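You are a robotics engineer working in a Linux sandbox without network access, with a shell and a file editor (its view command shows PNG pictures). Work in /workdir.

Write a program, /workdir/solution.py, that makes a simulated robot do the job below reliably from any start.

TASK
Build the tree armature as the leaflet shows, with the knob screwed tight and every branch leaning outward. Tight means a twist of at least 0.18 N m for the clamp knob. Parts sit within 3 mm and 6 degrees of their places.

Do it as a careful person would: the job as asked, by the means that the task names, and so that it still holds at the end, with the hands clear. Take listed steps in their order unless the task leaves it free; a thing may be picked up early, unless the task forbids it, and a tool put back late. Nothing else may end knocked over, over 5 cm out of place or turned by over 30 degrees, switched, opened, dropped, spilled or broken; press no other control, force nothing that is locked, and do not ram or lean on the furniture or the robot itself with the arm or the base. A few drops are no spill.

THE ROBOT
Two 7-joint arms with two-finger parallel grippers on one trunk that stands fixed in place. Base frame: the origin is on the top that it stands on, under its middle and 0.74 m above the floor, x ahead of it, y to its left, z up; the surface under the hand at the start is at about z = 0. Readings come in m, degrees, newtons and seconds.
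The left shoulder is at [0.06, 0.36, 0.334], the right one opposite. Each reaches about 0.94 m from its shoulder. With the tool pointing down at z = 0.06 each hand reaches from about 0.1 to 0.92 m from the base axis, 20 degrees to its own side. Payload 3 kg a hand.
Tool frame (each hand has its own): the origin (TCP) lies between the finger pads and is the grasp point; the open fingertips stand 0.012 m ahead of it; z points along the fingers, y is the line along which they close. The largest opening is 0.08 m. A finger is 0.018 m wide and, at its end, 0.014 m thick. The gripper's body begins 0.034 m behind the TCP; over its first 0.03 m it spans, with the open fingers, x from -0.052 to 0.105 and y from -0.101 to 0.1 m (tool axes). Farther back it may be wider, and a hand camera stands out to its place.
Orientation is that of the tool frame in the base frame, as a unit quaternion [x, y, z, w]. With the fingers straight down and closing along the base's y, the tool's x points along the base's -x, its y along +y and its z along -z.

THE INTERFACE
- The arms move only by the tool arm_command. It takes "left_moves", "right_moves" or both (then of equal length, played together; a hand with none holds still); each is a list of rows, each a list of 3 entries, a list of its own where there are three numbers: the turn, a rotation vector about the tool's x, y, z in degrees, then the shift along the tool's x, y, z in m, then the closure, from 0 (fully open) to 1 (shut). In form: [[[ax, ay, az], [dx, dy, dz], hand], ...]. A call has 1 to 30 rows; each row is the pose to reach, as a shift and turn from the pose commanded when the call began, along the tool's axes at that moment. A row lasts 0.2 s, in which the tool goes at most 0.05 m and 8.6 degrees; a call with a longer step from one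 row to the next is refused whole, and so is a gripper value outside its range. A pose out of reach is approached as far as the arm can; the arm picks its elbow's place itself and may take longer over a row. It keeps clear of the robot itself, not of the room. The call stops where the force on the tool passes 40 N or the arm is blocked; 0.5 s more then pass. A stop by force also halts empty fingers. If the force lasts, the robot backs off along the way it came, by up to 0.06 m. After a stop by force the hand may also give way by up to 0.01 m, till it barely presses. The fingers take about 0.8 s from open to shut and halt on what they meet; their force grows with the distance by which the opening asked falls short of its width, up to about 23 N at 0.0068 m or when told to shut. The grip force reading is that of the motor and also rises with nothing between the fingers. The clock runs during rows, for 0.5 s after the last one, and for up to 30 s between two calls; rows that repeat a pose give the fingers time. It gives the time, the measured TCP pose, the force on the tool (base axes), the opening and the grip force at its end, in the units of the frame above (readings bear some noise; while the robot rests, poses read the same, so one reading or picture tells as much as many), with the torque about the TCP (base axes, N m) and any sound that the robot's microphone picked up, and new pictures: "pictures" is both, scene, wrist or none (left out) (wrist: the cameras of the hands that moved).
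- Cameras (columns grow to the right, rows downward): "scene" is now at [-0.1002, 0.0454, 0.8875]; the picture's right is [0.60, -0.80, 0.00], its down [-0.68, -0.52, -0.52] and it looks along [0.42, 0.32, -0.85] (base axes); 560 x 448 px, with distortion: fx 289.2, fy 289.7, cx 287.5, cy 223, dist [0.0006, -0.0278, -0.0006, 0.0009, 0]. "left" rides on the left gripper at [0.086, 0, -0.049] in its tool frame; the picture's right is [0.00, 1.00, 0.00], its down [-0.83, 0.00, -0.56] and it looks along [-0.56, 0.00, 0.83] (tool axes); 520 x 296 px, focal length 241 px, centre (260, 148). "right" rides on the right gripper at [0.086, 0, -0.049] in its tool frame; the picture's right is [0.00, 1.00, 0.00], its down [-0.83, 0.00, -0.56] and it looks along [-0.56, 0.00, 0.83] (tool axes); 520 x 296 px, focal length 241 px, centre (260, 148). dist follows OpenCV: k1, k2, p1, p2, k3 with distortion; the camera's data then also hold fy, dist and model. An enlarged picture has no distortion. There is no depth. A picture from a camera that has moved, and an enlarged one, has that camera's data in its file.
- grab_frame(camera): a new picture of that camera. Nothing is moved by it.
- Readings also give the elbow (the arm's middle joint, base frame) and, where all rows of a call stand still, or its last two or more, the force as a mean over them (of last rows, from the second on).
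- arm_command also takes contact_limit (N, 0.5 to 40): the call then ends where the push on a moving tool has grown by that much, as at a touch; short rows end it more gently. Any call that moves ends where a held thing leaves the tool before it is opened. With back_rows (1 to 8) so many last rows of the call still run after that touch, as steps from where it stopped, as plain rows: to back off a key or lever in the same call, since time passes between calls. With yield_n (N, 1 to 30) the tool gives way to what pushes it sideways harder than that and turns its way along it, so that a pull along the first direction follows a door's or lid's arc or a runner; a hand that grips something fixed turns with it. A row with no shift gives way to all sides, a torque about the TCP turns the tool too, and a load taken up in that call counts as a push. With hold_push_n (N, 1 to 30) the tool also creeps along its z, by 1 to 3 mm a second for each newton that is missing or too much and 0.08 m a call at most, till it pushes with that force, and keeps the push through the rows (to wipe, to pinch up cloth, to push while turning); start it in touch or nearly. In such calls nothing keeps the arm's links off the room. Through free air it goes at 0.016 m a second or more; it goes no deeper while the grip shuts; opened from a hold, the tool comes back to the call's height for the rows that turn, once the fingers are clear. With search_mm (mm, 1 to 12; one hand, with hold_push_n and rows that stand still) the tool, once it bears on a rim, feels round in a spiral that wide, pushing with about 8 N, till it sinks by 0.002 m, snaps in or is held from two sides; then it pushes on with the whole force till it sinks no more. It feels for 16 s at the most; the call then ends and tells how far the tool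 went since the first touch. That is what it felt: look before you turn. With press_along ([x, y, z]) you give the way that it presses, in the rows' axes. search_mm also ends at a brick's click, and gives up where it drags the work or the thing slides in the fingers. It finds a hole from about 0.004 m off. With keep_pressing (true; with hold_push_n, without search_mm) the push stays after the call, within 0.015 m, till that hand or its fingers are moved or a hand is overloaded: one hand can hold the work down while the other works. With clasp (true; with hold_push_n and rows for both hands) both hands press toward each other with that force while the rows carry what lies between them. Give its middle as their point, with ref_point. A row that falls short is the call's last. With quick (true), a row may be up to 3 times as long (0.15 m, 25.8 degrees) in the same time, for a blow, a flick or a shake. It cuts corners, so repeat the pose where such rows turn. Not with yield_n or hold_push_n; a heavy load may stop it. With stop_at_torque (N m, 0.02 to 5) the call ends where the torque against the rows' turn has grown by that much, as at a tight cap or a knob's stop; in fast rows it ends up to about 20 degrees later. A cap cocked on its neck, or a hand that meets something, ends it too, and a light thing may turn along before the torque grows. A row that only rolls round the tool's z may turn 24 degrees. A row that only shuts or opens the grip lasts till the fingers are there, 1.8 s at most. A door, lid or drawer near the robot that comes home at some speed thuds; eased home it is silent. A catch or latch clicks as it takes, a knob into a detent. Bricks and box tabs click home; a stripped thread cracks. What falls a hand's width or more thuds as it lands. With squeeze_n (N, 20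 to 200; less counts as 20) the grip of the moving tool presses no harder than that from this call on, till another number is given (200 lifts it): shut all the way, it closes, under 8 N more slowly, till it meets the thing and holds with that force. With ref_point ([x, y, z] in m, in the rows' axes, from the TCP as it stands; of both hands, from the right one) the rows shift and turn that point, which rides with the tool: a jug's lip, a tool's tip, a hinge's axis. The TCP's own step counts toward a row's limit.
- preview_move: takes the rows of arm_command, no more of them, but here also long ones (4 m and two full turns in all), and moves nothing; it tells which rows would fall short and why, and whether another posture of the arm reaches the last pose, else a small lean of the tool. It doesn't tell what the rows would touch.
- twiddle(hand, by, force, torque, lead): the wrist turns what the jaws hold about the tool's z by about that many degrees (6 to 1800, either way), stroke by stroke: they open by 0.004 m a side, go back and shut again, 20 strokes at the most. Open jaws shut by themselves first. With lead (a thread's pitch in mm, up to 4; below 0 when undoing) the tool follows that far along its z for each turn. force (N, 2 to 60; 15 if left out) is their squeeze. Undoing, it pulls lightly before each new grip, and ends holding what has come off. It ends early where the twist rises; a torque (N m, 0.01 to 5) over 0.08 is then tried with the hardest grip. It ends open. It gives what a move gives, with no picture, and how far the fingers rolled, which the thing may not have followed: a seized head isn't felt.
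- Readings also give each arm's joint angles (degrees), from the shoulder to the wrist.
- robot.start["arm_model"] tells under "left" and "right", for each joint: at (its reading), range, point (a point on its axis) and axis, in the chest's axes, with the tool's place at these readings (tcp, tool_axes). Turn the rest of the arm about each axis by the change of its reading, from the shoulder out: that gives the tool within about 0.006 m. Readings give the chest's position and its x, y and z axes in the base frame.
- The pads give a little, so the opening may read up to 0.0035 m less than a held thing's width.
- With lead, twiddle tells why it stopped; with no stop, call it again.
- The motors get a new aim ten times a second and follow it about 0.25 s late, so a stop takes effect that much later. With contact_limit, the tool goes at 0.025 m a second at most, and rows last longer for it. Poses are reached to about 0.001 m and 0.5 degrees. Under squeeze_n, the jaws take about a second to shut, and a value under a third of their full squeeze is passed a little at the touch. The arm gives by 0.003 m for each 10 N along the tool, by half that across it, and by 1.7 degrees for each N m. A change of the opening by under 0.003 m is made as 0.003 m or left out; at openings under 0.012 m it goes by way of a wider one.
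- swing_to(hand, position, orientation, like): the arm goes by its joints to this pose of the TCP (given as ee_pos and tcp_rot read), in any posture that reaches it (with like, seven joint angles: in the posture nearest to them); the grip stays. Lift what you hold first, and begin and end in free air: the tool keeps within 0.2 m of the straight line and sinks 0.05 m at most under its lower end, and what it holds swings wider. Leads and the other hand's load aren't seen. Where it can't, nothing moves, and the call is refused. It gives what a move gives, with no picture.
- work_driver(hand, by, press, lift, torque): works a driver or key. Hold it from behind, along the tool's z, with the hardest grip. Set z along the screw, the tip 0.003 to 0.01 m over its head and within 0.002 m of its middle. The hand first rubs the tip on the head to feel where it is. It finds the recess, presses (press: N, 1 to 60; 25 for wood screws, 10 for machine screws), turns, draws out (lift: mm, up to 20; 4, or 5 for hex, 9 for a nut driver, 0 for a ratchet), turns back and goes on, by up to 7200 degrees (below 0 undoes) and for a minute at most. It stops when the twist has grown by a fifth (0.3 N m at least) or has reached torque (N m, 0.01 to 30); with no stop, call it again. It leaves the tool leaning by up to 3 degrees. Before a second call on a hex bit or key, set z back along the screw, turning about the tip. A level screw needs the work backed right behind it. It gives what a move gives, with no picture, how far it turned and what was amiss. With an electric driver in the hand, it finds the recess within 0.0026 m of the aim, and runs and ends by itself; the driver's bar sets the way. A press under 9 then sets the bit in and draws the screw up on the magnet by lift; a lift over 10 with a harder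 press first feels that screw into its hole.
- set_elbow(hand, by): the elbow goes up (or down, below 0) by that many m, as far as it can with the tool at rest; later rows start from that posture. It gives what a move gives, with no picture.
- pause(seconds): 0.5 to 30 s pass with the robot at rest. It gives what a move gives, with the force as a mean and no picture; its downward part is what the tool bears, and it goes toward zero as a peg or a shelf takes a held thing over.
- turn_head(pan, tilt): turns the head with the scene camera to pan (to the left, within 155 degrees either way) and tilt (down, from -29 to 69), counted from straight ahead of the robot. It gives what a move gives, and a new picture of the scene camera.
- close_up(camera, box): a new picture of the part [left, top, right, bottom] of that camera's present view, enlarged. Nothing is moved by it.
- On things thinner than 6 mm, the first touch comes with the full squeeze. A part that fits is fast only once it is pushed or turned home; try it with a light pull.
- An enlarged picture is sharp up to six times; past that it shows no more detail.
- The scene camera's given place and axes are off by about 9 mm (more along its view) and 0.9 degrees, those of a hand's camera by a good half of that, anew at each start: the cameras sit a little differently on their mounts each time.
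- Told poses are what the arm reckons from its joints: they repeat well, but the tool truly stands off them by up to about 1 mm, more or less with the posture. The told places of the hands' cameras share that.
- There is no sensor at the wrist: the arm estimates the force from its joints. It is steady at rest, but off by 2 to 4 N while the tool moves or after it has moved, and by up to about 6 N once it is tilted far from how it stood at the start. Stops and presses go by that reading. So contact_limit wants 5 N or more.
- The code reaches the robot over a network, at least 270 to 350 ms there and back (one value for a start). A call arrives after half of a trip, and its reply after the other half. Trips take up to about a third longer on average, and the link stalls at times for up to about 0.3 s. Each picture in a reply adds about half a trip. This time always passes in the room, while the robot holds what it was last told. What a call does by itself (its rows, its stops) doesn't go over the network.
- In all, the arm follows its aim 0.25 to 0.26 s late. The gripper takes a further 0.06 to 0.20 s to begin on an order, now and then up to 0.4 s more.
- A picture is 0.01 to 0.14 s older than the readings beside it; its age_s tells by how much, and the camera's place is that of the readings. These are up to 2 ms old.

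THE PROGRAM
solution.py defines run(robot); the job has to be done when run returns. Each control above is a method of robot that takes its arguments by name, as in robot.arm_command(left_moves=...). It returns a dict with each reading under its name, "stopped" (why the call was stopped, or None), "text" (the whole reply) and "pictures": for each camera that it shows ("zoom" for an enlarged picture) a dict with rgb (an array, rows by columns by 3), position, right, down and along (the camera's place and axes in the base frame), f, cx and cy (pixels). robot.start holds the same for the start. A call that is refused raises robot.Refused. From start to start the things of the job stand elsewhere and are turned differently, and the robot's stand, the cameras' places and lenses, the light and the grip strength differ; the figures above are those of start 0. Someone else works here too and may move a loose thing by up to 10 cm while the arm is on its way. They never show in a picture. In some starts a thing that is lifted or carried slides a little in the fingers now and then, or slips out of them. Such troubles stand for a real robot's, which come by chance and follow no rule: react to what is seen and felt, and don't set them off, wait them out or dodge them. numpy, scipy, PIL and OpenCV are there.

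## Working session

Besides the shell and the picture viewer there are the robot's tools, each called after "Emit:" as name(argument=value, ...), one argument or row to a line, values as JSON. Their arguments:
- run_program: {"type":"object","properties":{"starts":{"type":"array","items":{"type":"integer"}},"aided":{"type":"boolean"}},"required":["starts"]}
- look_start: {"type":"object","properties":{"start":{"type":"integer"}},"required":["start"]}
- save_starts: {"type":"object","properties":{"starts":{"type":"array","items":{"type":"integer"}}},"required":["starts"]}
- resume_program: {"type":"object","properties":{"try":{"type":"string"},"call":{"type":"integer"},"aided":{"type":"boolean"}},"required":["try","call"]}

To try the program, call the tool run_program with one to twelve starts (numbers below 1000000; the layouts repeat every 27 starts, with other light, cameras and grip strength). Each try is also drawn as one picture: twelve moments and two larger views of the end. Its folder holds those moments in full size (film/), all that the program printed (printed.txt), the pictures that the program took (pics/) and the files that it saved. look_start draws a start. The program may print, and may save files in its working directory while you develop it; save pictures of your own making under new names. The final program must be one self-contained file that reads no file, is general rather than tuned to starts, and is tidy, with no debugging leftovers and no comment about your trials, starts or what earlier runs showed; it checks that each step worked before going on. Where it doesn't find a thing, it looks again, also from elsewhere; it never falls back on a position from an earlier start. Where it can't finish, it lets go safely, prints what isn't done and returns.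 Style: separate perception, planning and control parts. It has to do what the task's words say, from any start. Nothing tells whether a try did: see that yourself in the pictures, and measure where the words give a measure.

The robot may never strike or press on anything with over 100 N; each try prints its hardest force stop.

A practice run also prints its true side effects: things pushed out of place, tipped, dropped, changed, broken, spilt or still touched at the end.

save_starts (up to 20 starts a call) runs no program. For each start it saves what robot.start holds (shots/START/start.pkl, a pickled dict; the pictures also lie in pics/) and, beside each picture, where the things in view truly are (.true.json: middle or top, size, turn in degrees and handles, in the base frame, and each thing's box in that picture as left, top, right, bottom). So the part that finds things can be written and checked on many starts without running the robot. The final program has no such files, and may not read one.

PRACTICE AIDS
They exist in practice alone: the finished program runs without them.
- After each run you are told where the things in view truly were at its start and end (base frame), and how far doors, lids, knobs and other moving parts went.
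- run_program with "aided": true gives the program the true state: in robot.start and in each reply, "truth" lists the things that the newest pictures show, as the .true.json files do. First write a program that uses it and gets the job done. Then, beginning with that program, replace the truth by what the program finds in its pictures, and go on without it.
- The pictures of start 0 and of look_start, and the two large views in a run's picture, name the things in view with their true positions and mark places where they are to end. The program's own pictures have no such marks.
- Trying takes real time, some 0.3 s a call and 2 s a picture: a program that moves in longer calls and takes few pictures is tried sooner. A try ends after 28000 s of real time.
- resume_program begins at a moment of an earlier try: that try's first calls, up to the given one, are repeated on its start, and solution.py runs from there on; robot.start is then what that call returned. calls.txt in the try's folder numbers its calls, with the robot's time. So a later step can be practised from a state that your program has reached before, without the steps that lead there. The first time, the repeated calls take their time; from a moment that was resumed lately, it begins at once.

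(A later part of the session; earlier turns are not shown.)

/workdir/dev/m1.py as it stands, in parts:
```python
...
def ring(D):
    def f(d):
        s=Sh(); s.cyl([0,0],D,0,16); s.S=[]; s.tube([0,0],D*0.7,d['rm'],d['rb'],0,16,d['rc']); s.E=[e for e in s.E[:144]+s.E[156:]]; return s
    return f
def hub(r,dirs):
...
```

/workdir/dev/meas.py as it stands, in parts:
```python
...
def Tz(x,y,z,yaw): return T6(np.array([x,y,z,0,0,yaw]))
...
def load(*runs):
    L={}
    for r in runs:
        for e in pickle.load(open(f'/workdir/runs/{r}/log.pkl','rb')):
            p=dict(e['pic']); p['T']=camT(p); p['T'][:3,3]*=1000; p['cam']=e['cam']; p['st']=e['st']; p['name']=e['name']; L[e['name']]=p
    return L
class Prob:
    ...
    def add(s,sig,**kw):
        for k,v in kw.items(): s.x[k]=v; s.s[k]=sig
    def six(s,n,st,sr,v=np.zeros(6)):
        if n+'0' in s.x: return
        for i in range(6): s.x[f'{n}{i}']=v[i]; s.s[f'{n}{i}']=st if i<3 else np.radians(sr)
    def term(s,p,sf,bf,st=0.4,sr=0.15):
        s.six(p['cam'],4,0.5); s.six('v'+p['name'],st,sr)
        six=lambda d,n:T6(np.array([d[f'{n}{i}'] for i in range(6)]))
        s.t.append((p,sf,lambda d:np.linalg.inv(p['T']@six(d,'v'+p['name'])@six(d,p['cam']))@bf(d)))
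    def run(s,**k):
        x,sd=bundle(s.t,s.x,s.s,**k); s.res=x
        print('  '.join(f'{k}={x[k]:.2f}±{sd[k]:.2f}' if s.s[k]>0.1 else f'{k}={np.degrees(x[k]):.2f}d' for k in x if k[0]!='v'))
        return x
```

```bash
cd /workdir/dev; cat > m3.py <<'E'
from meas import *
src=open('m1.py').read().split('P=Prob()')[0]
exec(src)
M0=np.eye(4); M0[:3,3]=[86,0,-49]; a=np.radians(34.2)
M0[:3,:3]=np.array([[0,1,0],[-np.cos(a),0,-np.sin(a)],[-np.sin(a),0,np.cos(a)]]).T
for mode in('cam','tcp'):
    L=load('004_start3','005_start3')
    if mode=='tcp':
        for p in L.values():
            h=p['cam']
            if h=='scene': continue
            T=np.eye(4); T[:3,:3]=Rot.from_quat(p['st'][h+'_tcp_rot']).as_matrix(); T[:3,3]=np.array(p['st'][h+'_ee_pos'])*1000
            p['T']=T@M0
    P=Prob()
    P.add(0.11,bh=20,pw=90,ph=24,so=25.6,sm=20,sb=16.6,sc=2,rm=18.6,rb=16.6,rc=1,ho=26,hm=17.5,ko=18,km=12.5,kb=10,kc=1.2,r4=43,r2=26,aw=10,a0=0,a1=13.5)
    def body(n,x,y,yaw):
        P.add(5,**{n+'x':x,n+'y':y}); P.add(0.02,**{n+'a':np.radians(yaw)})
        return lambda d:Tz(d[n+'x'],d[n+'y'],0,d[n+'a'])
    b=body('bd',304,268,-86); l=body('lr',203,69,-97); s=body('sr',276,69,-73); h4=body('h4',378,77,-94); h2=body('h2',503,5,-81)
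    P.six('right',4,0.5,np.array([-1,-3.6,-3.2,0,0,0]))
    for y in('180','-90','-10'):
        P.term(L['lr_'+y],ring(58),l); P.term(L['sr_'+y],ring(38),s)
    x=P.run(sched=(20,15,10,8,6,4,3,2))
    P.x.update({k:v for k,v in x.items() if k.startswith('right')})
    for y in('180','-90','-10'):
        P.term(L['bd_'+y],board,b); P.term(L['h4_'+y],hub('r4',[(1,0),(-1,0),(0,1),(0,-1)]),h4); P.term(L['h2_'+y],hub('r2',[(1,0),(-1,0)]),h2)
    x=P.run(sched=(6,4,4,3,2,2,1.5,1.5,1,1))
    names=sorted({k[:-1] for k in x if k[0]=='v'})
    V=np.array([[x[n+str(i)] for i in range(6)] for n in names]); V[:,3:]=np.degrees(V[:,3:])
    print(mode,'rms',np.sqrt((V**2).mean(0)))
E
python3 m3.py | cut -c1-50,330-
```

```text
bh=20.00±0.11  pw=90.00±0.11  ph=24.00±0.11  so=25dy=268.00±5.00  bda=-86.00d  lrx=204.70±0.40  lry=67.65±0.38  lra=-96.94d  srx=276.80±0.40  sry=71.03±0.38  sra=-72.98d  h4x=378.00±5.00  h4y=77.00±5.00  h4a=-94.00d  h2x=503.00±5.00  h2y=5.00±5.00  h2a=-81.00d  right0=2.50±1.22  right1=-1.81±1.05  right2=-9.76±0.52  right3=0.08d  right4=0.15d  right5=0.01d
bh=20.08±0.11  pw=90.07±0.10  ph=24.01±0.10  so=25dy=267.44±0.41  bda=-84.50d  lrx=202.88±0.35  lry=69.11±0.35  lra=-96.60d  srx=276.26±0.36  sry=69.12±0.35  sra=-72.69d  h4x=377.74±0.30  h4y=76.98±0.31  h4a=-93.15d  h2x=502.80±0.33  h2y=5.17±0.33  h2a=-79.94d  right0=4.35±0.65  right1=-1.55±0.32  right2=-8.07±0.22  right3=-0.09d  right4=-0.03d  right5=-0.68d
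cam rms [0.275 0.261 0.202 0.104 0.133 0.051]
bh=20.00±0.11  pw=90.00±0.11  ph=24.00±0.11  so=25dy=268.00±5.00  bda=-86.00d  lrx=205.13±0.40  lry=66.29±0.39  lra=-96.85d  srx=275.01±0.41  sry=70.75±0.38  sra=-73.19d  h4x=378.00±5.00  h4y=77.00±5.00  h4a=-94.00d  h2x=503.00±5.00  h2y=5.00±5.00  h2a=-81.00d  right0=1.20±1.29  right1=-3.79±1.13  right2=-10.05±0.62  right3=-0.02d  right4=0.17d  right5=0.04d
bh=20.03±0.10  pw=89.96±0.10  ph=23.93±0.11  so=25dy=267.47±0.42  bda=-85.39d  lrx=202.85±0.37  lry=68.94±0.36  lra=-96.88d  srx=276.27±0.38  sry=69.29±0.36  sra=-72.77d  h4x=377.78±0.30  h4y=76.69±0.32  h4a=-94.01d  h2x=502.63±0.34  h2y=5.14±0.34  h2a=-80.41d  right0=-0.17±0.69  right1=-5.86±0.32  right2=-10.20±0.25  right3=-0.83d  right4=0.82d  right5=-0.07d
tcp rms [0.174 0.17  0.156 0.073 0.085 0.062]
```

```bash
cd /workdir/dev; sed -i 's/\[-1,-3.6,-3.2,0,0,0\]/[4.8,-1,-0.6,0,0,0]/; s/sched=(20,15,10,8,6,4,3,2)/sched=(8,6,4,3,2)/' m3.py; python3 m3.py | cut -c1-50,330-
```

```text
bh=20.00±0.11  pw=90.00±0.11  ph=24.00±0.11  so=25dy=268.00±5.00  bda=-86.00d  lrx=202.87±0.36  lry=69.09±0.36  lra=-96.87d  srx=275.30±0.37  sry=69.21±0.36  sra=-73.05d  h4x=378.00±5.00  h4y=77.00±5.00  h4a=-94.00d  h2x=503.00±5.00  h2y=5.00±5.00  h2a=-81.00d  right0=4.76±1.01  right1=-1.49±0.79  right2=-1.59±0.31  right3=-0.39d  right4=0.38d  right5=0.29d
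bh=20.00±0.10  pw=90.07±0.09  ph=24.11±0.10  so=25=267.85±0.37  bda=-85.75d  lrx=202.98±0.33  lry=69.19±0.34  lra=-96.92d  srx=275.49±0.34  sry=69.26±0.34  sra=-73.23d  h4x=377.49±0.27  h4y=76.99±0.28  h4a=-94.55d  h2x=502.61±0.31  h2y=4.50±0.31  h2a=-80.63d  right0=4.87±0.60  right1=-1.67±0.23  right2=-0.93±0.16  right3=-0.42d  right4=0.33d  right5=0.28d
cam rms [0.069 0.089 0.141 0.045 0.042 0.029]
bh=20.00±0.11  pw=90.00±0.11  ph=24.00±0.11  so=25dy=268.00±5.00  bda=-86.00d  lrx=203.07±0.36  lry=68.86±0.36  lra=-96.82d  srx=275.90±0.37  sry=69.11±0.36  sra=-73.07d  h4x=378.00±5.00  h4y=77.00±5.00  h4a=-94.00d  h2x=503.00±5.00  h2y=5.00±5.00  h2a=-81.00d  right0=4.66±1.01  right1=-1.36±0.79  right2=-1.75±0.31  right3=-0.46d  right4=0.41d  right5=0.31d
bh=19.99±0.10  pw=90.04±0.09  ph=24.11±0.10  so=25=267.42±0.37  bda=-85.70d  lrx=203.22±0.33  lry=68.90±0.34  lra=-96.84d  srx=276.03±0.34  sry=69.11±0.34  sra=-73.34d  h4x=378.07±0.27  h4y=76.83±0.28  h4a=-94.60d  h2x=503.29±0.30  h2y=4.28±0.31  h2a=-80.52d  right0=4.85±0.60  right1=-1.55±0.23  right2=-1.22±0.16  right3=-0.45d  right4=0.33d  right5=0.35d
tcp rms [0.046 0.141 0.139 0.068 0.055 0.068]
```

```bash
mkdir -p /workdir/src; cd /workdir/src
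cat > a_geometry.py <<'E'
"""Builds the tree armature: post, rings, hubs, spacer, knob and branches.

Lengths are in mm and poses are 4 x 4 matrices in the base frame. The file has
six parts: geometry, models, perception, planning, control and the job itself.
"""
import itertools

import cv2
import numpy as np
from scipy.spatial.transform import Rotation

X, Y, Z = np.eye(3)


# ------------------------------------------------------------------ geometry

def frame(position=(0, 0, 0), rotation=np.eye(3)):
    pose = np.eye(4)
    pose[:3, :3], pose[:3, 3] = rotation, position
    return pose


def shift(x=0.0, y=0.0, z=0.0):
    return frame((x, y, z))


def turn(axis, degrees):
    return frame(rotation=spin(axis, np.radians(degrees)))


def spin(axis, angle):
    """Rotation matrices about one axis, for one angle or an array of them (radians)."""
    cross = np.cross(np.eye(3), axis)
    angle = np.asarray(angle)[..., None, None]
    return np.eye(3) + np.sin(angle) * cross + (1 - np.cos(angle)) * (cross @ cross)


def inverse(pose):
    return np.linalg.inv(pose)


def apply(pose, points):
    return np.asarray(points) @ pose[:3, :3].T + pose[:3, 3]


def unit(vectors):
    return vectors / np.maximum(np.linalg.norm(vectors, axis=-1, keepdims=True), 1e-9)


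def nudge(step):
    """The pose change for a shift (mm) and a rotation vector (degrees)."""
    return frame(step[:3], Rotation.from_rotvec(step[3:], degrees=True).as_matrix())


def difference(start, goal):
    """Shift and rotation vector that lead from one pose to another, in the first one's axes."""
    change = inverse(start) @ goal
    return np.r_[change[:3, 3], Rotation.from_matrix(change[:3, :3]).as_rotvec(degrees=True)]


def distance(a, b):
    return np.linalg.norm(a[:3, 3] - b[:3, 3])


def raised(pose, height):
    return shift(z=height) @ pose


def heading(pose):
    return np.degrees(np.arctan2(pose[1, 0], pose[0, 0]))


def lean(pose):
    return np.degrees(np.arccos(np.clip(pose[2, 2], -1, 1)))


def pointing_down(x, y, z, yaw):
    """A tool pose with the fingers down and the camera towards the given direction."""
    return shift(x, y, z) @ turn(Z, yaw) @ turn(X, 180)

E
cat > d1_kinematics.py <<'E'

# ------------------------------------------------------------------ planning

def angle_about(axis, u, v):
    """The angle that turns u towards v about the axis."""
    return np.arctan2(np.cross(u, v) @ axis, (u * v).sum(-1) - (u @ axis) * (v @ axis))


def two_angles(a, b, u, v, branch):
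    """Angles about a and b such that turning u about b, then about a, gives v."""
    ab, normal = a @ b, np.cross(a, b)
    middle = (((v @ a) - ab * (u @ b))[:, None] * a + ((u @ b) - ab * (v @ a))[:, None] * b) / (1 - ab ** 2)
    with np.errstate(invalid='ignore'):
        middle += (branch * np.sqrt((u * u).sum(-1) - (middle * middle).sum(-1)))[:, None] * unit(normal)
    return angle_about(a, middle, v), angle_about(b, u, middle)


def rotate(rotations, vectors):
    return (rotations @ vectors[..., None])[..., 0]


class Kinematics:
    """An arm with a ball shoulder and crossing wrist axes. Joint angles are in degrees."""

    def __init__(self, start, side):
        model = start['arm_model'][side]
        chest = frame(1000 * np.array(start['chest position']), np.array(start['chest axes']).T)
        axes = Rotation.from_matrix(np.array(model['tool_axes']).T).as_matrix()
        self.rest = np.array(model['at'], float)
        self.low, self.high = np.array(model['range'], float).T
        self.points = apply(chest, 1000 * np.array(model['point']))
        self.axes = unit(np.array(model['axis']) @ chest[:3, :3].T)
        self.tool = chest @ frame(1000 * np.array(model['tcp']), axes)
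        self.shoulder = self.points[0]

    def forward(self, postures):
        """Joint points (n, 7, 3) and tool poses (n, 4, 4) of several postures."""
        angles = np.radians(np.atleast_2d(postures) - self.rest)
        poses = np.tile(np.eye(4), (len(angles), 1, 1))
        joints = []
        for axis, point, angle in zip(self.axes, self.points, angles.T):
            joints.append(poses[:, :3, :3] @ point + poses[:, :3, 3])
            poses[:, :3, :3] = poses[:, :3, :3] @ spin(axis, angle)
            poses[:, :3, 3] = joints[-1] - poses[:, :3, :3] @ point
        return np.stack(joints, 1), poses @ self.tool

    def postures(self, goal):
        """All postures that reach a tool pose, swept over the angle of the last joint."""
        a, (shoulder, _, _, elbow, wrist, _, flange) = self.axes, self.points
        rolls = np.radians(np.arange(self.low[6], self.high[6], 2.0) - self.rest[6])
        q7, wrist_side, shoulder_side = (g.ravel() for g in np.meshgrid(rolls, (1, -1), (1, -1)))
        change = goal @ inverse(self.tool)
        whole = change[:3, :3] @ spin(a[6], -q7)
        reach = apply(change, flange) + whole @ (wrist - flange) - shoulder
        fore, upper = wrist - elbow, shoulder - elbow
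        lengths = np.linalg.norm(fore), np.linalg.norm(upper)
        with np.errstate(invalid='ignore'):
            bend = np.arccos((fore @ fore + upper @ upper - (reach * reach).sum(-1)) / (2 * np.prod(lengths)))
        folded = angle_about(a[3], fore, upper)
        q4 = folded - np.sign(folded) * bend
        back = rotate(whole.transpose(0, 2, 1), -reach)
        q5, q6 = two_angles(a[4], a[5], back, spin(a[3], -q4) @ upper - fore, wrist_side)
        ball = whole @ (spin(a[3], q4) @ spin(a[4], q5) @ spin(a[5], q6)).transpose(0, 2, 1)
        q1, q2 = two_angles(a[0], a[1], np.tile(a[2], (len(q7), 1)), ball @ a[2], shoulder_side)
        last = (spin(a[0], q1) @ spin(a[1], q2)).transpose(0, 2, 1) @ ball
        q3 = angle_about(a[2], a[1], last @ a[1])
        found = np.degrees(np.c_[q1, q2, q3, q4, q5, q6, q7]) + self.rest
        found = (found - self.low) % 360 + self.low
        return found[((found > self.low + 2) & (found < self.high - 2)).all(1)]

    def strain(self, postures):
        """How awkward postures are: near a joint's limit, twisted, or with the arm stretched."""
        margin = np.minimum(postures - self.low, self.high - postures)
        margin[:, 3] = np.minimum(2 * margin[:, 3], postures[:, 3] - 30)
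        twist = (postures[:, 2] / 90) ** 2 + (postures[:, 4] / 70) ** 2
        return 3 * (np.maximum(1 - margin / 22, 0) ** 2).sum(1) + twist

E
cd /workdir; cat src/a_geometry.py src/d1_kinematics.py > tmp/k.py; python3 - <<'E'
import sys,pickle,time; sys.path.insert(0,'tmp')
from k import *
np.set_printoptions(precision=1,suppress=True,linewidth=200)
d=pickle.load(open('shots/3/start.pkl','rb'))
for side in('left','right'):
    K=Kinematics(d,side)
    g=pointing_down(400,300,150,170)
    t=time.time(); Q=K.postures(g); print(len(Q),time.time()-t)
    j,P=K.forward(Q); print(np.abs(P-g).max(0))
    print(Q[K.strain(Q).argmin()],K.strain(Q).min())
K=Kinematics(d,'left')
for z in(16,150,230,330):
  for r in(200,240,260,280,290,300,320,350):
    s=''
    for yaw in(180,90,0,-45,-90):
        Q=K.postures(pointing_down(60+r,360,z,yaw))
        s+=f" | {K.strain(Q).min():.1f} {Q[K.strain(Q).argmin()].round().astype(int)}" if len(Q) and yaw in(180,) else f" | {K.strain(Q).min():.1f}" if len(Q) else ' | -'
    print(z,r,s)
E
```

```text
99 0.0035407543182373047
[[0.  0.  0.  0.1]
 [0.  0.  0.  0.1]
 [0.  0.  0.  0.1]
 [0.  0.  0.  0. ]]
[ 12.5 -13.2  -2.8 166.   -1.4  27.3   1. ] 0.21861765129852934
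53 0.003588438034057617
[[0. 0. 0. 0.]
 [0. 0. 0. 0.]
 [0. 0. 0. 0.]
 [0. 0. 0. 0.]]
[62.3 46.4  0.7 75.9 -0.6 57.7 73. ] 0.00011941163901059147
16 200  | 3.4 [  39   18  -16  166  125    6 -101] | 3.4 | 3.4 | 3.4 | 3.4
16 240  | 2.4 [ -44   19   21  164 -107    7   83] | 2.4 | 2.4 | 2.4 | 2.4
16 260  | 1.7 [ 25  23 -40 167 -72 -15  59] | 1.7 | 1.7 | 1.7 | 1.7
16 280  | 1.1 [  7  19 -22 166 -65  -8  51] | 1.1 | 1.1 | 1.1 | 1.1
16 290  | 0.9 [  2  18 -16 165 -58  -6  45] | 0.9 | 0.9 | 0.9 | 0.9
16 300  | 0.7 [ -1  18 -11 166 -48  -5  37] | 0.7 | 0.7 | 0.7 | 0.7
16 320  | 0.2 [ -1  17  -3 166 -17  -3  13] | 0.2 | 0.2 | 0.5 | 0.2
16 350  | 0.0 [  0  19   0 161  -1   0   1] | 0.0 | 0.0 | 0.5 | 0.0
150 200  | 8.1 [  65  -17  -54  163  152  -31 -143] | 8.1 | 8.1 | 8.0 | 8.1
150 240  | 9.4 [  82  -12  -74  155  157  -31 -151] | 9.4 | 9.4 | 9.6 | 9.4
150 260  | - | - | - | 11.2 | -
150 280  | 3.4 [ 57 -64 -77 171 -73  66  47] | 3.4 | 3.4 | 3.4 | 3.4
150 290  | 2.8 [ 57 -55 -75 170 -69  58  45] | 2.8 | 2.8 | 2.8 | 2.8
150 300  | 2.2 [ 55 -45 -71 169 -61  49  41] | 2.2 | 2.2 | 2.2 | 2.2
150 320  | 1.3 [ 36 -22 -44 169 -31  31  21] | 1.3 | 1.3 | 1.5 | 1.3
150 350  | 0.1 [  3 -12  -3 165  -1  27   1] | 0.1 | 0.1 | 1.2 | 0.1
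230 200  | - | - | - | - | -
230 240  | - | - | - | - | -
230 260  | 2.7 [ 53 -80 -60 171 -59  84  45] | 2.7 | 2.7 | 2.7 | 2.7
230 280  | 1.7 [ 56 -75 -61 168 -59  81  45] | 1.7 | 1.7 | 1.7 | 1.7
230 290  | 1.4 [ 50 -62 -56 167 -52  70  39] | 1.4 | 1.4 | 1.4 | 1.4
230 300  | 1.1 [ 39 -49 -45 168 -39  58  29] | 1.1 | 1.1 | 1.1 | 1.1
230 320  | 0.4 [  2 -33  -2 167  -1  46   1] | 0.4 | 0.4 | 0.9 | 0.4
230 350  | 0.0 [  2 -26  -2 162  -1  44   1] | 0.0 | 0.0 | 0.9 | 0.0
330 200  | 1.2 [ 31 -80 -24 169 -24  90  27] | 1.2 | 1.2 | 1.4 | 1.2
330 240  | 0.4 [ 21 -65 -19 166 -17  78  17] | 0.4 | 0.4 | 0.5 | 0.4
330 260  | 0.1 [  1 -57  -1 165  -1  72   1] | 0.1 | 0.1 | 0.5 | 0.1
330 280  | 0.0 [  1 -52  -1 162  -1  69   1] | 0.0 | 0.0 | 0.5 | 0.0
330 290  | 0.0 [  1 -49  -1 161  -1  68   1] | 0.0 | 0.0 | 0.5 | 0.0
330 300  | 0.0 [  1 -47  -1 160  -1  67   1] | 0.0 | 0.0 | 0.6 | 0.0
330 320  | 0.0 [  2 -42  -2 157  -1  65   1] | 0.0 | 0.0 | 0.6 | 0.0
330 350  | 0.0 [  2 -36  -2 153  -1  63   1] | 0.0 | 0.0 | 0.7 | 0.0
```

```bash
cd /workdir; df -h . | tail -1
cat > dev/logwrap.py <<'E'


# ---- development wrapper (not part of the final program)
import pickle as _pickle, traceback as _tb
class _Log:
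    def __init__(s, robot):
        s._r = robot; s.start = robot.start; s.Refused = robot.Refused; s._f = open('log.pkl', 'wb'); s._w('start', {}, robot.start)
    def _w(s, name, kw, r):
        if isinstance(r, dict):
            r = dict(r); r['pictures'] = {k: dict(p, rgb=cv2.imencode('.png', p['rgb'], [cv2.IMWRITE_PNG_COMPRESSION, 1])[1]) for k, p in (r.get('pictures') or {}).items()}
        _pickle.dump((name, kw, r), s._f); s._f.flush()
    def __getattr__(s, name):
        def call(**kw):
            try: r = getattr(s._r, name)(**kw)
            except s.Refused as e:
                s._w(name, kw, str(e)); raise
            s._w(name, kw, r); return r
        return call
_run = run
def run(robot):
    _run(_Log(robot))
E
cat > dev/logs.py <<'E'
import pickle, cv2, glob, numpy as np
def load(run):
    if not run.startswith('/'): run=sorted(glob.glob(f'/workdir/runs/{run}*'))[0] if not glob.glob(f'/workdir/runs/{run}') else f'/workdir/runs/{run}'
    out=[]
    with open(run+'/log.pkl','rb') as f:
        while True:
            try: n,kw,r=pickle.load(f)
            except (EOFError,pickle.UnpicklingError): break
            if isinstance(r,dict):
                for p in r['pictures'].values(): p['rgb']=cv2.imdecode(p['rgb'],1)
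            out.append((n,kw,r))
    return out
E
cat > tmp/survey_main.py <<'E'
def run(robot):
    st=robot.start; K={h:Kinematics(st,h) for h in('left','right')}
    def pose(h): return frame(1000*np.array(st[h+'_ee_pos']),Rotation.from_quat(st[h+'_tcp_rot']).as_matrix())
    rows={}
    for h in K:
        p=pose(h); d=difference(p,raised(p,max(0,330-p[2,3])))
        rows[h+'_moves']=[[[0,0,0],list(d[:3]/1000*(i+1)/3),0] for i in range(3)]
    st=robot.arm_command(**rows)
    for h,(x,y) in(('right',(370,40)),('left',(400,430))):
        for yaw in ((90,180,-90,0) if h=='left' else (-90,180,90,0)):
            g=pointing_down(x,y,320,yaw); Q=K[h].postures(g); now=np.array(st[h+'_joint angles'])
            q=Q[(K[h].strain(Q)+0.1*(((Q-now)/90)**2).sum(1)).argmin()]; t=st['clock']
            try: st=robot.swing_to(hand=h,position=list(g[:3,3]/1000),orientation=list(Rotation.from_matrix(g[:3,:3]).as_quat()),like=list(q))
            except robot.Refused as e: print('refused',h,yaw,e); continue
            t1=st['clock']; p1=pose(h); st=robot.pause(seconds=0.5)
            print(h[0],yaw,'%.1f'%(t1-t),np.abs(q-st[h+'_joint angles']).max().round(1),np.abs(difference(p1,pose(h))).max().round(2),end='; ')
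            robot.close_up(camera=h,box=[0,0,520,296])
            if h=='left' and yaw==180: robot.close_up(camera=h,box=[60,70,460,296])
E
cat src/a_geometry.py src/d1_kinematics.py tmp/survey_main.py dev/logwrap.py > solution.py
```

```text
/dev/vda        252G  1.6G   80G   2% /
```

Emit:
run_program(
  starts=[27,28,29,31,32,33,34,36,38,39],
  aided=true,
)

```text
start 27: the program ran to its end; ended at 42 s after 24 calls; force stops 0; side effects: none; picture: runs/012_start27/film.png
truly, at the start (base frame, m): armature board middle [0.313, 0.389, 0.023], turned -90.0 degrees; square post middle [0.364, 0.521, 0.082], turned -95.0 degrees; large cork ring middle [0.201, 0.196, 0.008], turned -107.0 degrees; medium cork ring middle [0.162, 0.081, 0.008], turned -74.0 degrees; small cork ring middle [0.184, 0.271, 0.008], turned -107.0 degrees; four-way hub middle [0.377, 0.213, 0.01], turned -87.0 degrees; two-way hub middle [0.496, 0.115, 0.01], turned -101.0 degrees; long branch middle [0.417, 0.753, 0.055], turned -5.0 degrees; long branch middle [0.413, 0.716, 0.055], turned -5.0 degrees; long branch middle [0.41, 0.678, 0.055], turned -5.0 degrees; long branch middle [0.406, 0.64, 0.055], turned -5.0 degrees; short branch middle [0.386, 0.604, 0.043], turned -5.0 degrees; short branch middle [0.382, 0.566, 0.043], turned -5.0 degrees; clamp knob middle [0.288, 0.635, 0.01], turned -171.0 degrees; armature leaflet middle [0.582, 0.438, 0.133], turned -94.0 degrees; branch holder middle [0.384, 0.636, 0.011], turned -95.0 degrees
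truly, at the end (base frame, m): armature board middle [0.313, 0.389, 0.023], turned -90.0 degrees; square post middle [0.364, 0.521, 0.082], turned -95.0 degrees; large cork ring middle [0.201, 0.196, 0.008], turned -107.0 degrees; medium cork ring middle [0.162, 0.081, 0.008], turned -74.0 degrees; small cork ring middle [0.184, 0.271, 0.008], turned -107.0 degrees; four-way hub middle [0.377, 0.213, 0.01], turned -87.0 degrees; spacer middle [0.221, 0.521, 0.015], turned -89.0 degrees; two-way hub middle [0.496, 0.115, 0.01], turned -101.0 degrees; long branch middle [0.417, 0.753, 0.055], turned -5.0 degrees; long branch middle [0.413, 0.716, 0.055], turned -5.0 degrees; long branch middle [0.41, 0.678, 0.055], turned -5.0 degrees; long branch middle [0.406, 0.64, 0.055], turned -5.0 degrees; short branch middle [0.386, 0.604, 0.043], turned -5.0 degrees; short branch middle [0.382, 0.566, 0.043], turned -5.0 degrees; clamp knob middle [0.288, 0.635, 0.01], turned -171.0 degrees; armature leaflet middle [0.582, 0.438, 0.133], turned -94.0 degrees
r -90 2.9 8.5 0.5; r 180 3.5 7.5 0.11; refused right 90 it found no way there; nothing moved
r 0 6.0 2.9 0.11; l 90 3.3 0.1 0.24; l 180 3.6 0.4 0.11; l -90 4.1 0.9 0.16; l 0 7.6 2.1 0.1;

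start 28: the program ran to its end; ended at 43 s after 24 calls; force stops 0; side effects: none; picture: runs/012_start28/film.png
truly, at the start (base frame, m): armature board middle [0.281, 0.265, 0.023], turned -100.0 degrees; square post middle [0.448, 0.416, 0.082], turned -73.0 degrees; large cork ring middle [0.179, 0.075, 0.008], turned -107.0 degrees; medium cork ring middle [0.175, -0.077, 0.008], turned -82.0 degrees; small cork ring middle [0.29, 0.092, 0.008], turned -84.0 degrees; four-way hub middle [0.427, 0.092, 0.01], turned -89.0 degrees; two-way hub middle [0.376, -0.057, 0.01], turned -115.0 degrees; long branch middle [0.408, 0.651, 0.055], turned 17.0 degrees; long branch middle [0.419, 0.615, 0.055], turned 17.0 degrees; long branch middle [0.431, 0.578, 0.055], turned 17.0 degrees; long branch middle [0.442, 0.542, 0.055], turned 17.0 degrees; short branch middle [0.437, 0.501, 0.043], turned 17.0 degrees; short branch middle [0.448, 0.464, 0.043], turned 17.0 degrees; armature leaflet middle [0.624, 0.27, 0.133], turned -90.0 degrees; branch holder middle [0.422, 0.53, 0.011], turned -73.0 degrees; short log middle [0.38, -0.245, 0.025], turned -100.0 degrees
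truly, at the end (base frame, m): armature board middle [0.281, 0.265, 0.023], turned -100.0 degrees; square post middle [0.448, 0.416, 0.082], turned -73.0 degrees; large cork ring middle [0.179, 0.075, 0.008], turned -107.0 degrees; medium cork ring middle [0.175, -0.077, 0.008], turned -82.0 degrees; small cork ring middle [0.29, 0.092, 0.008], turned -84.0 degrees; four-way hub middle [0.427, 0.092, 0.01], turned -89.0 degrees; spacer middle [0.24, 0.426, 0.015], turned -57.0 degrees; two-way hub middle [0.376, -0.057, 0.01], turned -115.0 degrees; long branch middle [0.408, 0.651, 0.055], turned 17.0 degrees; long branch middle [0.419, 0.615, 0.055], turned 17.0 degrees; long branch middle [0.431, 0.578, 0.055], turned 17.0 degrees; long branch middle [0.442, 0.542, 0.055], turned 17.0 degrees; short branch middle [0.437, 0.501, 0.043], turned 17.0 degrees; short branch middle [0.448, 0.464, 0.043], turned 17.0 degrees; clamp knob middle [0.173, 0.424, 0.01], turned 169.0 degrees; branch holder middle [0.422, 0.53, 0.011], turned -73.0 degrees
r -90 2.9 2.1 0.3; r 180 3.7 1.8 0.23; refused right 90 it found no way there; nothing moved
r 0 6.2 2.2 0.11; l 90 3.4 0.1 0.2; l 180 3.7 0.6 0.0; l -90 4.2 0.7 0.2; l 0 7.8 2.6 0.1;

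start 29: the program ran to its end; ended at 43 s after 24 calls; force stops 0; side effects: none; picture: runs/012_start29/film.png
truly, at the start (base frame, m): armature board middle [0.306, 0.286, 0.023], turned -85.0 degrees; square post middle [0.452, 0.383, 0.082], turned -88.0 degrees; large cork ring middle [0.148, 0.093, 0.008], turned -85.0 degrees; medium cork ring middle [0.311, -0.073, 0.008], turned -92.0 degrees; small cork ring middle [0.222, 0.123, 0.008], turned -78.0 degrees; four-way hub middle [0.394, 0.095, 0.01], turned -93.0 degrees; two-way hub middle [0.508, -0.027, 0.01], turned -90.0 degrees; long branch middle [0.476, 0.619, 0.055], turned 2.0 degrees; long branch middle [0.477, 0.581, 0.055], turned 2.0 degrees; long branch middle [0.478, 0.543, 0.055], turned 2.0 degrees; long branch middle [0.479, 0.505, 0.055], turned 2.0 degrees; short branch middle [0.463, 0.467, 0.043], turned 2.0 degrees; short branch middle [0.465, 0.429, 0.043], turned 2.0 degrees; branch holder middle [0.457, 0.499, 0.011], turned -88.0 degrees; armature leaflet middle [0.626, 0.274, 0.133], turned -90.0 degrees
truly, at the end (base frame, m): armature board middle [0.306, 0.286, 0.023], turned -85.0 degrees; square post middle [0.452, 0.383, 0.082], turned -88.0 degrees; large cork ring middle [0.148, 0.093, 0.008], turned -85.0 degrees; medium cork ring middle [0.311, -0.073, 0.008], turned -92.0 degrees; small cork ring middle [0.222, 0.123, 0.008], turned -78.0 degrees; four-way hub middle [0.394, 0.095, 0.01], turned -93.0 degrees; spacer middle [0.277, 0.44, 0.015], turned -92.0 degrees; two-way hub middle [0.508, -0.027, 0.01], turned -90.0 degrees; long branch middle [0.476, 0.619, 0.055], turned 2.0 degrees; long branch middle [0.477, 0.581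, 0.055], turned 2.0 degrees; long branch middle [0.478, 0.543, 0.055], turned 2.0 degrees; long branch middle [0.479, 0.505, 0.055], turned 2.0 degrees; short branch middle [0.463, 0.467, 0.043], turned 2.0 degrees; short branch middle [0.465, 0.429, 0.043], turned 2.0 degrees; clamp knob middle [0.16, 0.483, 0.01], turned -156.0 degrees; branch holder middle [0.457, 0.499, 0.011], turned -88.0 degrees
r -90 2.9 3.2 0.2; r 180 3.6 2.7 0.11; refused right 90 it found no way there; nothing moved
r 0 6.1 1.5 0.0; l 90 3.4 0.3 0.32; l 180 3.6 0.4 0.11; l -90 4.2 0.6 0.1; l 0 7.7 2.7 0.11;

start 31: the program ran to its end; ended at 42 s after 24 calls; force stops 0; side effects: none; picture: runs/012_start31/film.png
truly, at the start (base frame, m): armature board middle [0.364, 0.255, 0.023], turned -81.0 degrees; square post middle [0.393, 0.455, 0.082], turned -101.0 degrees; large cork ring middle [0.184, 0.103, 0.008], turned -103.0 degrees; medium cork ring middle [0.213, -0.056, 0.008], turned -112.0 degrees; small cork ring middle [0.143, 0.231, 0.008], turned -119.0 degrees; four-way hub middle [0.402, 0.084, 0.01], turned -95.0 degrees; spacer middle [0.37, 0.389, 0.015], turned -53.0 degrees; two-way hub middle [0.492, -0.047, 0.01], turned -101.0 degrees; long branch middle [0.468, 0.681, 0.055], turned -11.0 degrees; long branch middle [0.461, 0.644, 0.055], turned -11.0 degrees; long branch middle [0.454, 0.607, 0.055], turned -11.0 degrees; long branch middle [0.446, 0.569, 0.055], turned -11.0 degrees; short branch middle [0.423, 0.535, 0.043], turned -11.0 degrees; short branch middle [0.415, 0.498, 0.043], turned -11.0 degrees; branch holder middle [0.424, 0.568, 0.011], turned -101.0 degrees; armature leaflet middle [0.607, 0.239, 0.133], turned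 -92.0 degrees
truly, at the end (base frame, m): armature board middle [0.364, 0.255, 0.023], turned -81.0 degrees; square post middle [0.393, 0.455, 0.082], turned -101.0 degrees; large cork ring middle [0.184, 0.103, 0.008], turned -103.0 degrees; medium cork ring middle [0.213, -0.056, 0.008], turned -112.0 degrees; small cork ring middle [0.143, 0.231, 0.008], turned -119.0 degrees; four-way hub middle [0.402, 0.084, 0.01], turned -95.0 degrees; spacer middle [0.37, 0.389, 0.015], turned -53.0 degrees; two-way hub middle [0.492, -0.047, 0.01], turned -101.0 degrees; long branch middle [0.468, 0.681, 0.055], turned -11.0 degrees; long branch middle [0.461, 0.644, 0.055], turned -11.0 degrees; long branch middle [0.454, 0.607, 0.055], turned -11.0 degrees; long branch middle [0.446, 0.569, 0.055], turned -11.0 degrees; short branch middle [0.423, 0.535, 0.043], turned -11.0 degrees; short branch middle [0.415, 0.498, 0.043], turned -11.0 degrees; clamp knob middle [0.218, 0.384, 0.01], turned -148.0 degrees; branch holder middle [0.424, 0.568, 0.011], turned -101.0 degrees
r -90 2.9 1.5 0.16; r 180 3.6 7.9 0.1; refused right 90 it found no way there; nothing moved
r 0 6.1 3.1 0.11; l 90 3.1 1.1 0.2; l 180 3.6 0.2 0.11; l -90 4.2 0.8 0.08; l 0 7.7 2.1 0.11;

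start 32: the program ran to its end; ended at 42 s after 24 calls; force stops 0; side effects: none; picture: runs/012_start32/film.png
truly, at the start (base frame, m): armature board middle [0.355, 0.363, 0.023], turned -81.0 degrees; square post middle [0.378, 0.528, 0.082], turned -102.0 degrees; large cork ring middle [0.293, 0.146, 0.008], turned -81.0 degrees; medium cork ring middle [0.236, 0.058, 0.008], turned -125.0 degrees; small cork ring middle [0.302, 0.223, 0.008], turned -107.0 degrees; four-way hub middle [0.398, 0.192, 0.01], turned -94.0 degrees; two-way hub middle [0.371, 0.057, 0.01], turned -90.0 degrees; long branch middle [0.456, 0.753, 0.055], turned -12.0 degrees; long branch middle [0.448, 0.716, 0.055], turned -12.0 degrees; long branch middle [0.44, 0.678, 0.055], turned -12.0 degrees; long branch middle [0.433, 0.641, 0.055], turned -12.0 degrees; short branch middle [0.408, 0.607, 0.043], turned -12.0 degrees; short branch middle [0.401, 0.57, 0.043], turned -12.0 degrees; clamp knob middle [0.306, 0.61, 0.01], turned 155.0 degrees; branch holder middle [0.41, 0.64, 0.011], turned -102.0 degrees; armature leaflet middle [0.614, 0.341, 0.133], turned -89.0 degrees
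truly, at the end (base frame, m): armature board middle [0.355, 0.363, 0.023], turned -81.0 degrees; square post middle [0.378, 0.528, 0.082], turned -102.0 degrees; large cork ring middle [0.293, 0.146, 0.008], turned -81.0 degrees; medium cork ring middle [0.236, 0.058, 0.008], turned -125.0 degrees; small cork ring middle [0.302, 0.223, 0.008], turned -107.0 degrees; four-way hub middle [0.398, 0.192, 0.01], turned -94.0 degrees; spacer middle [0.217, 0.53, 0.015], turned -90.0 degrees; two-way hub middle [0.371, 0.057, 0.01], turned -90.0 degrees; long branch middle [0.456, 0.753, 0.055], turned -12.0 degrees; long branch middle [0.448, 0.716, 0.055], turned -12.0 degrees; long branch middle [0.44, 0.678, 0.055], turned -12.0 degrees; long branch middle [0.433, 0.641, 0.055], turned -12.0 degrees; short branch middle [0.408, 0.607, 0.043], turned -12.0 degrees; short branch middle [0.401, 0.57, 0.043], turned -12.0 degrees; clamp knob middle [0.306, 0.61, 0.01], turned 155.0 degrees; armature leaflet middle [0.614, 0.341, 0.133], turned -89.0 degrees
r -90 2.6 2.1 0.2; r 180 3.7 1.2 0.3; refused right 90 it found no way there; nothing moved
r 0 6.1 2.8 0.11; l 90 3.4 0.3 0.16; l 180 3.5 0.6 0.1; l -90 4.1 0.5 0.6; l 0 7.6 2.0 0.2;

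start 33: the program ran to its end; ended at 44 s after 24 calls; force stops 0; side effects: none; picture: runs/012_start33/film.png
truly, at the start (base frame, m): armature board middle [0.355, 0.277, 0.023], turned -102.0 degrees; square post middle [0.375, 0.455, 0.082], turned -109.0 degrees; large cork ring middle [0.178, 0.027, 0.008], turned -100.0 degrees; medium cork ring middle [0.276, -0.022, 0.008], turned -57.0 degrees; small cork ring middle [0.235, 0.096, 0.008], turned -93.0 degrees; four-way hub middle [0.438, 0.096, 0.01], turned -78.0 degrees; spacer middle [0.296, 0.44, 0.015], turned -102.0 degrees; two-way hub middle [0.401, -0.05, 0.01], turned -112.0 degrees; long branch middle [0.48, 0.668, 0.055], turned -19.0 degrees; long branch middle [0.468, 0.632, 0.055], turned -19.0 degrees; long branch middle [0.455, 0.596, 0.055], turned -19.0 degrees; long branch middle [0.443, 0.56, 0.055], turned -19.0 degrees; short branch middle [0.415, 0.53, 0.043], turned -19.0 degrees; short branch middle [0.403, 0.494, 0.043], turned -19.0 degrees; clamp knob middle [0.297, 0.543, 0.01], turned -149.0 degrees; branch holder middle [0.42, 0.562, 0.011], turned -109.0 degrees
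truly, at the end (base frame, m): armature board middle [0.355, 0.277, 0.023], turned -102.0 degrees; square post middle [0.375, 0.455, 0.082], turned -109.0 degrees; large cork ring middle [0.178, 0.027, 0.008], turned -100.0 degrees; medium cork ring middle [0.276, -0.022, 0.008], turned -57.0 degrees; small cork ring middle [0.235, 0.096, 0.008], turned -93.0 degrees; four-way hub middle [0.438, 0.096, 0.01], turned -78.0 degrees; spacer middle [0.296, 0.44, 0.015], turned -102.0 degrees; two-way hub middle [0.401, -0.05, 0.01], turned -112.0 degrees; long branch middle [0.48, 0.668, 0.055], turned -19.0 degrees; long branch middle [0.468, 0.632, 0.055], turned -19.0 degrees; long branch middle [0.455, 0.596, 0.055], turned -19.0 degrees; long branch middle [0.443, 0.56, 0.055], turned -19.0 degrees; short branch middle [0.415, 0.53, 0.043], turned -19.0 degrees; short branch middle [0.403, 0.494, 0.043], turned -19.0 degrees; clamp knob middle [0.297, 0.543, 0.01], turned -149.0 degrees; branch holder middle [0.42, 0.562, 0.011], turned -109.0 degrees
r -90 2.9 1.9 0.2; r 180 3.7 0.7 0.2; refused right 90 it found no way there; nothing moved
r 0 6.1 3.2 0.1; l 90 3.5 0.3 0.1; l 180 3.7 0.2 0.11; l -90 4.4 1.4 0.16; l 0 7.7 2.3 0.11;

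start 34: the program ran to its end; ended at 43 s after 24 calls; force stops 0; side effects: none; picture: runs/012_start34/film.png
truly, at the start (base frame, m): armature board middle [0.293, 0.273, 0.023], turned -84.0 degrees; square post middle [0.457, 0.387, 0.082], turned -88.0 degrees; large cork ring middle [0.182, 0.051, 0.008], turned -114.0 degrees; medium cork ring middle [0.332, 0.026, 0.008], turned -86.0 degrees; small cork ring middle [0.23, 0.133, 0.008], turned -120.0 degrees; four-way hub middle [0.442, 0.096, 0.01], turned -79.0 degrees; spacer middle [0.268, 0.397, 0.015], turned -77.0 degrees; two-way hub middle [0.414, -0.062, 0.01], turned -103.0 degrees; long branch middle [0.48, 0.624, 0.055], turned 2.0 degrees; long branch middle [0.482, 0.586, 0.055], turned 2.0 degrees; long branch middle [0.483, 0.548, 0.055], turned 2.0 degrees; long branch middle [0.484, 0.51, 0.055], turned 2.0 degrees; short branch middle [0.468, 0.472, 0.043], turned 2.0 degrees; short branch middle [0.469, 0.434, 0.043], turned 2.0 degrees; clamp knob middle [0.249, 0.485, 0.01], turned 167.0 degrees; armature leaflet middle [0.62, 0.272, 0.133], turned -89.0 degrees
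truly, at the end (base frame, m): armature board middle [0.293, 0.273, 0.023], turned -84.0 degrees; square post middle [0.457, 0.387, 0.082], turned -88.0 degrees; large cork ring middle [0.182, 0.051, 0.008], turned -114.0 degrees; medium cork ring middle [0.332, 0.026, 0.008], turned -86.0 degrees; small cork ring middle [0.23, 0.133, 0.008], turned -120.0 degrees; four-way hub middle [0.442, 0.096, 0.01], turned -79.0 degrees; spacer middle [0.268, 0.397, 0.015], turned -77.0 degrees; two-way hub middle [0.414, -0.062, 0.01], turned -103.0 degrees; long branch middle [0.48, 0.624, 0.055], turned 2.0 degrees; long branch middle [0.482, 0.586, 0.055], turned 2.0 degrees; long branch middle [0.483, 0.548, 0.055], turned 2.0 degrees; long branch middle [0.484, 0.51, 0.055], turned 2.0 degrees; short branch middle [0.468, 0.472, 0.043], turned 2.0 degrees; short branch middle [0.469, 0.434, 0.043], turned 2.0 degrees; clamp knob middle [0.249, 0.485, 0.01], turned 167.0 degrees; branch holder middle [0.462, 0.504, 0.011], turned -88.0 degrees
r -90 3.0 2.7 0.3; r 180 3.7 2.4 0.3; refused right 90 it found no way there; nothing moved
r 0 6.1 1.8 0.11; l 90 3.6 1.3 0.1; l 180 3.7 0.3 0.11; l -90 4.1 0.7 0.1; l 0 7.7 1.9 0.11;

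start 36: the program ran to its end; ended at 44 s after 24 calls; force stops 0; side effects: none; picture: runs/012_start36/film.png
truly, at the start (base frame, m): armature board middle [0.353, 0.274, 0.023], turned -92.0 degrees; square post middle [0.408, 0.43, 0.082], turned -89.0 degrees; large cork ring middle [0.181, 0.117, 0.008], turned -118.0 degrees; medium cork ring middle [0.177, -0.069, 0.008], turned -98.0 degrees; small cork ring middle [0.276, 0.123, 0.008], turned -103.0 degrees; four-way hub middle [0.387, 0.09, 0.01], turned -109.0 degrees; spacer middle [0.337, 0.396, 0.015], turned -116.0 degrees; two-way hub middle [0.481, -0.052, 0.01], turned -116.0 degrees; long branch middle [0.436, 0.666, 0.055], turned 1.0 degrees; long branch middle [0.437, 0.628, 0.055], turned 1.0 degrees; long branch middle [0.437, 0.59, 0.055], turned 1.0 degrees; long branch middle [0.437, 0.552, 0.055], turned 1.0 degrees; short branch middle [0.421, 0.514, 0.043], turned 1.0 degrees; short branch middle [0.421, 0.476, 0.043], turned 1.0 degrees; armature leaflet middle [0.617, 0.248, 0.133], turned -90.0 degrees; branch holder middle [0.415, 0.546, 0.011], turned -89.0 degrees
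truly, at the end (base frame, m): armature board middle [0.353, 0.274, 0.023], turned -92.0 degrees; square post middle [0.408, 0.43, 0.082], turned -89.0 degrees; large cork ring middle [0.181, 0.117, 0.008], turned -118.0 degrees; medium cork ring middle [0.177, -0.069, 0.008], turned -98.0 degrees; small cork ring middle [0.276, 0.123, 0.008], turned -103.0 degrees; four-way hub middle [0.387, 0.09, 0.01], turned -109.0 degrees; spacer middle [0.337, 0.396, 0.015], turned -116.0 degrees; two-way hub middle [0.481, -0.052, 0.01], turned -116.0 degrees; long branch middle [0.436, 0.666, 0.055], turned 1.0 degrees; long branch middle [0.437, 0.628, 0.055], turned 1.0 degrees; long branch middle [0.437, 0.59, 0.055], turned 1.0 degrees; long branch middle [0.437, 0.552, 0.055], turned 1.0 degrees; short branch middle [0.421, 0.514, 0.043], turned 1.0 degrees; short branch middle [0.421, 0.476, 0.043], turned 1.0 degrees; clamp knob middle [0.201, 0.39, 0.01], turned 177.0 degrees; branch holder middle [0.415, 0.546, 0.011], turned -89.0 degrees
r -90 2.8 8.2 0.4; r 180 3.6 7.8 0.11; refused right 90 it found no way there; nothing moved
r 0 6.4 3.2 0.11; l 90 3.5 0.1 0.16; l 180 3.6 0.4 0.11; l -90 4.1 0.8 0.1; l 0 7.8 2.2 0.0;

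start 38: the program ran to its end; ended at 44 s after 24 calls; force stops 0; side effects: none; picture: runs/012_start38/film.png
truly, at the start (base frame, m): armature board middle [0.344, 0.264, 0.023], turned -83.0 degrees; square post middle [0.376, 0.457, 0.082], turned -107.0 degrees; large cork ring middle [0.176, 0.025, 0.008], turned -87.0 degrees; medium cork ring middle [0.266, 0.005, 0.008], turned -111.0 degrees; small cork ring middle [0.205, 0.208, 0.008], turned -60.0 degrees; four-way hub middle [0.386, 0.076, 0.01], turned -79.0 degrees; two-way hub middle [0.379, -0.078, 0.01], turned -87.0 degrees; long branch middle [0.476, 0.673, 0.055], turned -17.0 degrees; long branch middle [0.464, 0.637, 0.055], turned -17.0 degrees; long branch middle [0.453, 0.601, 0.055], turned -17.0 degrees; long branch middle [0.442, 0.564, 0.055], turned -17.0 degrees; short branch middle [0.414, 0.533, 0.043], turned -17.0 degrees; short branch middle [0.403, 0.497, 0.043], turned -17.0 degrees; armature leaflet middle [0.594, 0.151, 0.133], turned -98.0 degrees; branch holder middle [0.419, 0.565, 0.011], turned -107.0 degrees; short log middle [0.38, -0.245, 0.025], turned -100.0 degrees
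truly, at the end (base frame, m): armature board middle [0.344, 0.264, 0.023], turned -83.0 degrees; square post middle [0.376, 0.457, 0.082], turned -107.0 degrees; large cork ring middle [0.176, 0.025, 0.008], turned -87.0 degrees; medium cork ring middle [0.266, 0.005, 0.008], turned -111.0 degrees; small cork ring middle [0.205, 0.208, 0.008], turned -60.0 degrees; four-way hub middle [0.386, 0.076, 0.01], turned -79.0 degrees; spacer middle [0.269, 0.42, 0.015], turned -123.0 degrees; two-way hub middle [0.379, -0.078, 0.01], turned -87.0 degrees; long branch middle [0.476, 0.673, 0.055], turned -17.0 degrees; long branch middle [0.464, 0.637, 0.055], turned -17.0 degrees; long branch middle [0.453, 0.601, 0.055], turned -17.0 degrees; long branch middle [0.442, 0.564, 0.055], turned -17.0 degrees; short branch middle [0.414, 0.533, 0.043], turned -17.0 degrees; short branch middle [0.403, 0.497, 0.043], turned -17.0 degrees; clamp knob middle [0.271, 0.48, 0.01], turned 166.0 degrees; branch holder middle [0.419, 0.565, 0.011], turned -107.0 degrees
r -90 2.9 8.8 0.3; r 180 3.7 7.5 0.11; refused right 90 it found no way there; nothing moved
r 0 6.3 3.1 0.11; l 90 3.4 0.3 0.1; l 180 3.8 0.4 0.11; l -90 4.4 0.6 0.16; l 0 7.9 2.1 0.11;

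start 39: the program ran to its end; ended at 42 s after 24 calls; force stops 0; side effects: none; picture: runs/012_start39/film.png
truly, at the start (base frame, m): armature board middle [0.331, 0.371, 0.023], turned -101.0 degrees; square post middle [0.436, 0.522, 0.082], turned -76.0 degrees; large cork ring middle [0.178, 0.185, 0.008], turned -92.0 degrees; medium cork ring middle [0.168, 0.06, 0.008], turned -115.0 degrees; small cork ring middle [0.272, 0.204, 0.008], turned -77.0 degrees; four-way hub middle [0.386, 0.17, 0.01], turned -94.0 degrees; two-way hub middle [0.47, 0.077, 0.01], turned -91.0 degrees; long branch middle [0.409, 0.759, 0.055], turned 14.0 degrees; long branch middle [0.418, 0.722, 0.055], turned 14.0 degrees; long branch middle [0.427, 0.685, 0.055], turned 14.0 degrees; long branch middle [0.436, 0.648, 0.055], turned 14.0 degrees; short branch middle [0.429, 0.607, 0.043], turned 14.0 degrees; short branch middle [0.438, 0.57, 0.043], turned 14.0 degrees; branch holder middle [0.416, 0.637, 0.011], turned -76.0 degrees; armature leaflet middle [0.611, 0.352, 0.133], turned -89.0 degrees; short log middle [0.38, -0.145, 0.025], turned -100.0 degrees
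truly, at the end (base frame, m): armature board middle [0.331, 0.371, 0.023], turned -101.0 degrees; square post middle [0.436, 0.522, 0.082], turned -76.0 degrees; large cork ring middle [0.178, 0.185, 0.008], turned -92.0 degrees; medium cork ring middle [0.168, 0.06, 0.008], turned -115.0 degrees; small cork ring middle [0.272, 0.204, 0.008], turned -77.0 degrees; four-way hub middle [0.386, 0.17, 0.01], turned -94.0 degrees; spacer middle [0.227, 0.529, 0.015], turned -102.0 degrees; two-way hub middle [0.47, 0.077, 0.01], turned -91.0 degrees; long branch middle [0.409, 0.759, 0.055], turned 14.0 degrees; long branch middle [0.418, 0.722, 0.055], turned 14.0 degrees; long branch middle [0.427, 0.685, 0.055], turned 14.0 degrees; long branch middle [0.436, 0.648, 0.055], turned 14.0 degrees; short branch middle [0.429, 0.607, 0.043], turned 14.0 degrees; short branch middle [0.438, 0.57, 0.043], turned 14.0 degrees; clamp knob middle [0.224, 0.624, 0.01], turned 158.0 degrees; armature leaflet middle [0.611, 0.352, 0.133], turned -89.0 degrees
r -90 2.7 2.3 0.32; r 180 3.6 2.2 0.11; refused right 90 it found no way there; nothing moved
r 0 6.0 1.9 0.0; l 90 3.2 1.0 0.24; l 180 3.6 0.1 0.11; l -90 4.1 0.7 0.08; l 0 7.7 2.6 0.0;
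```

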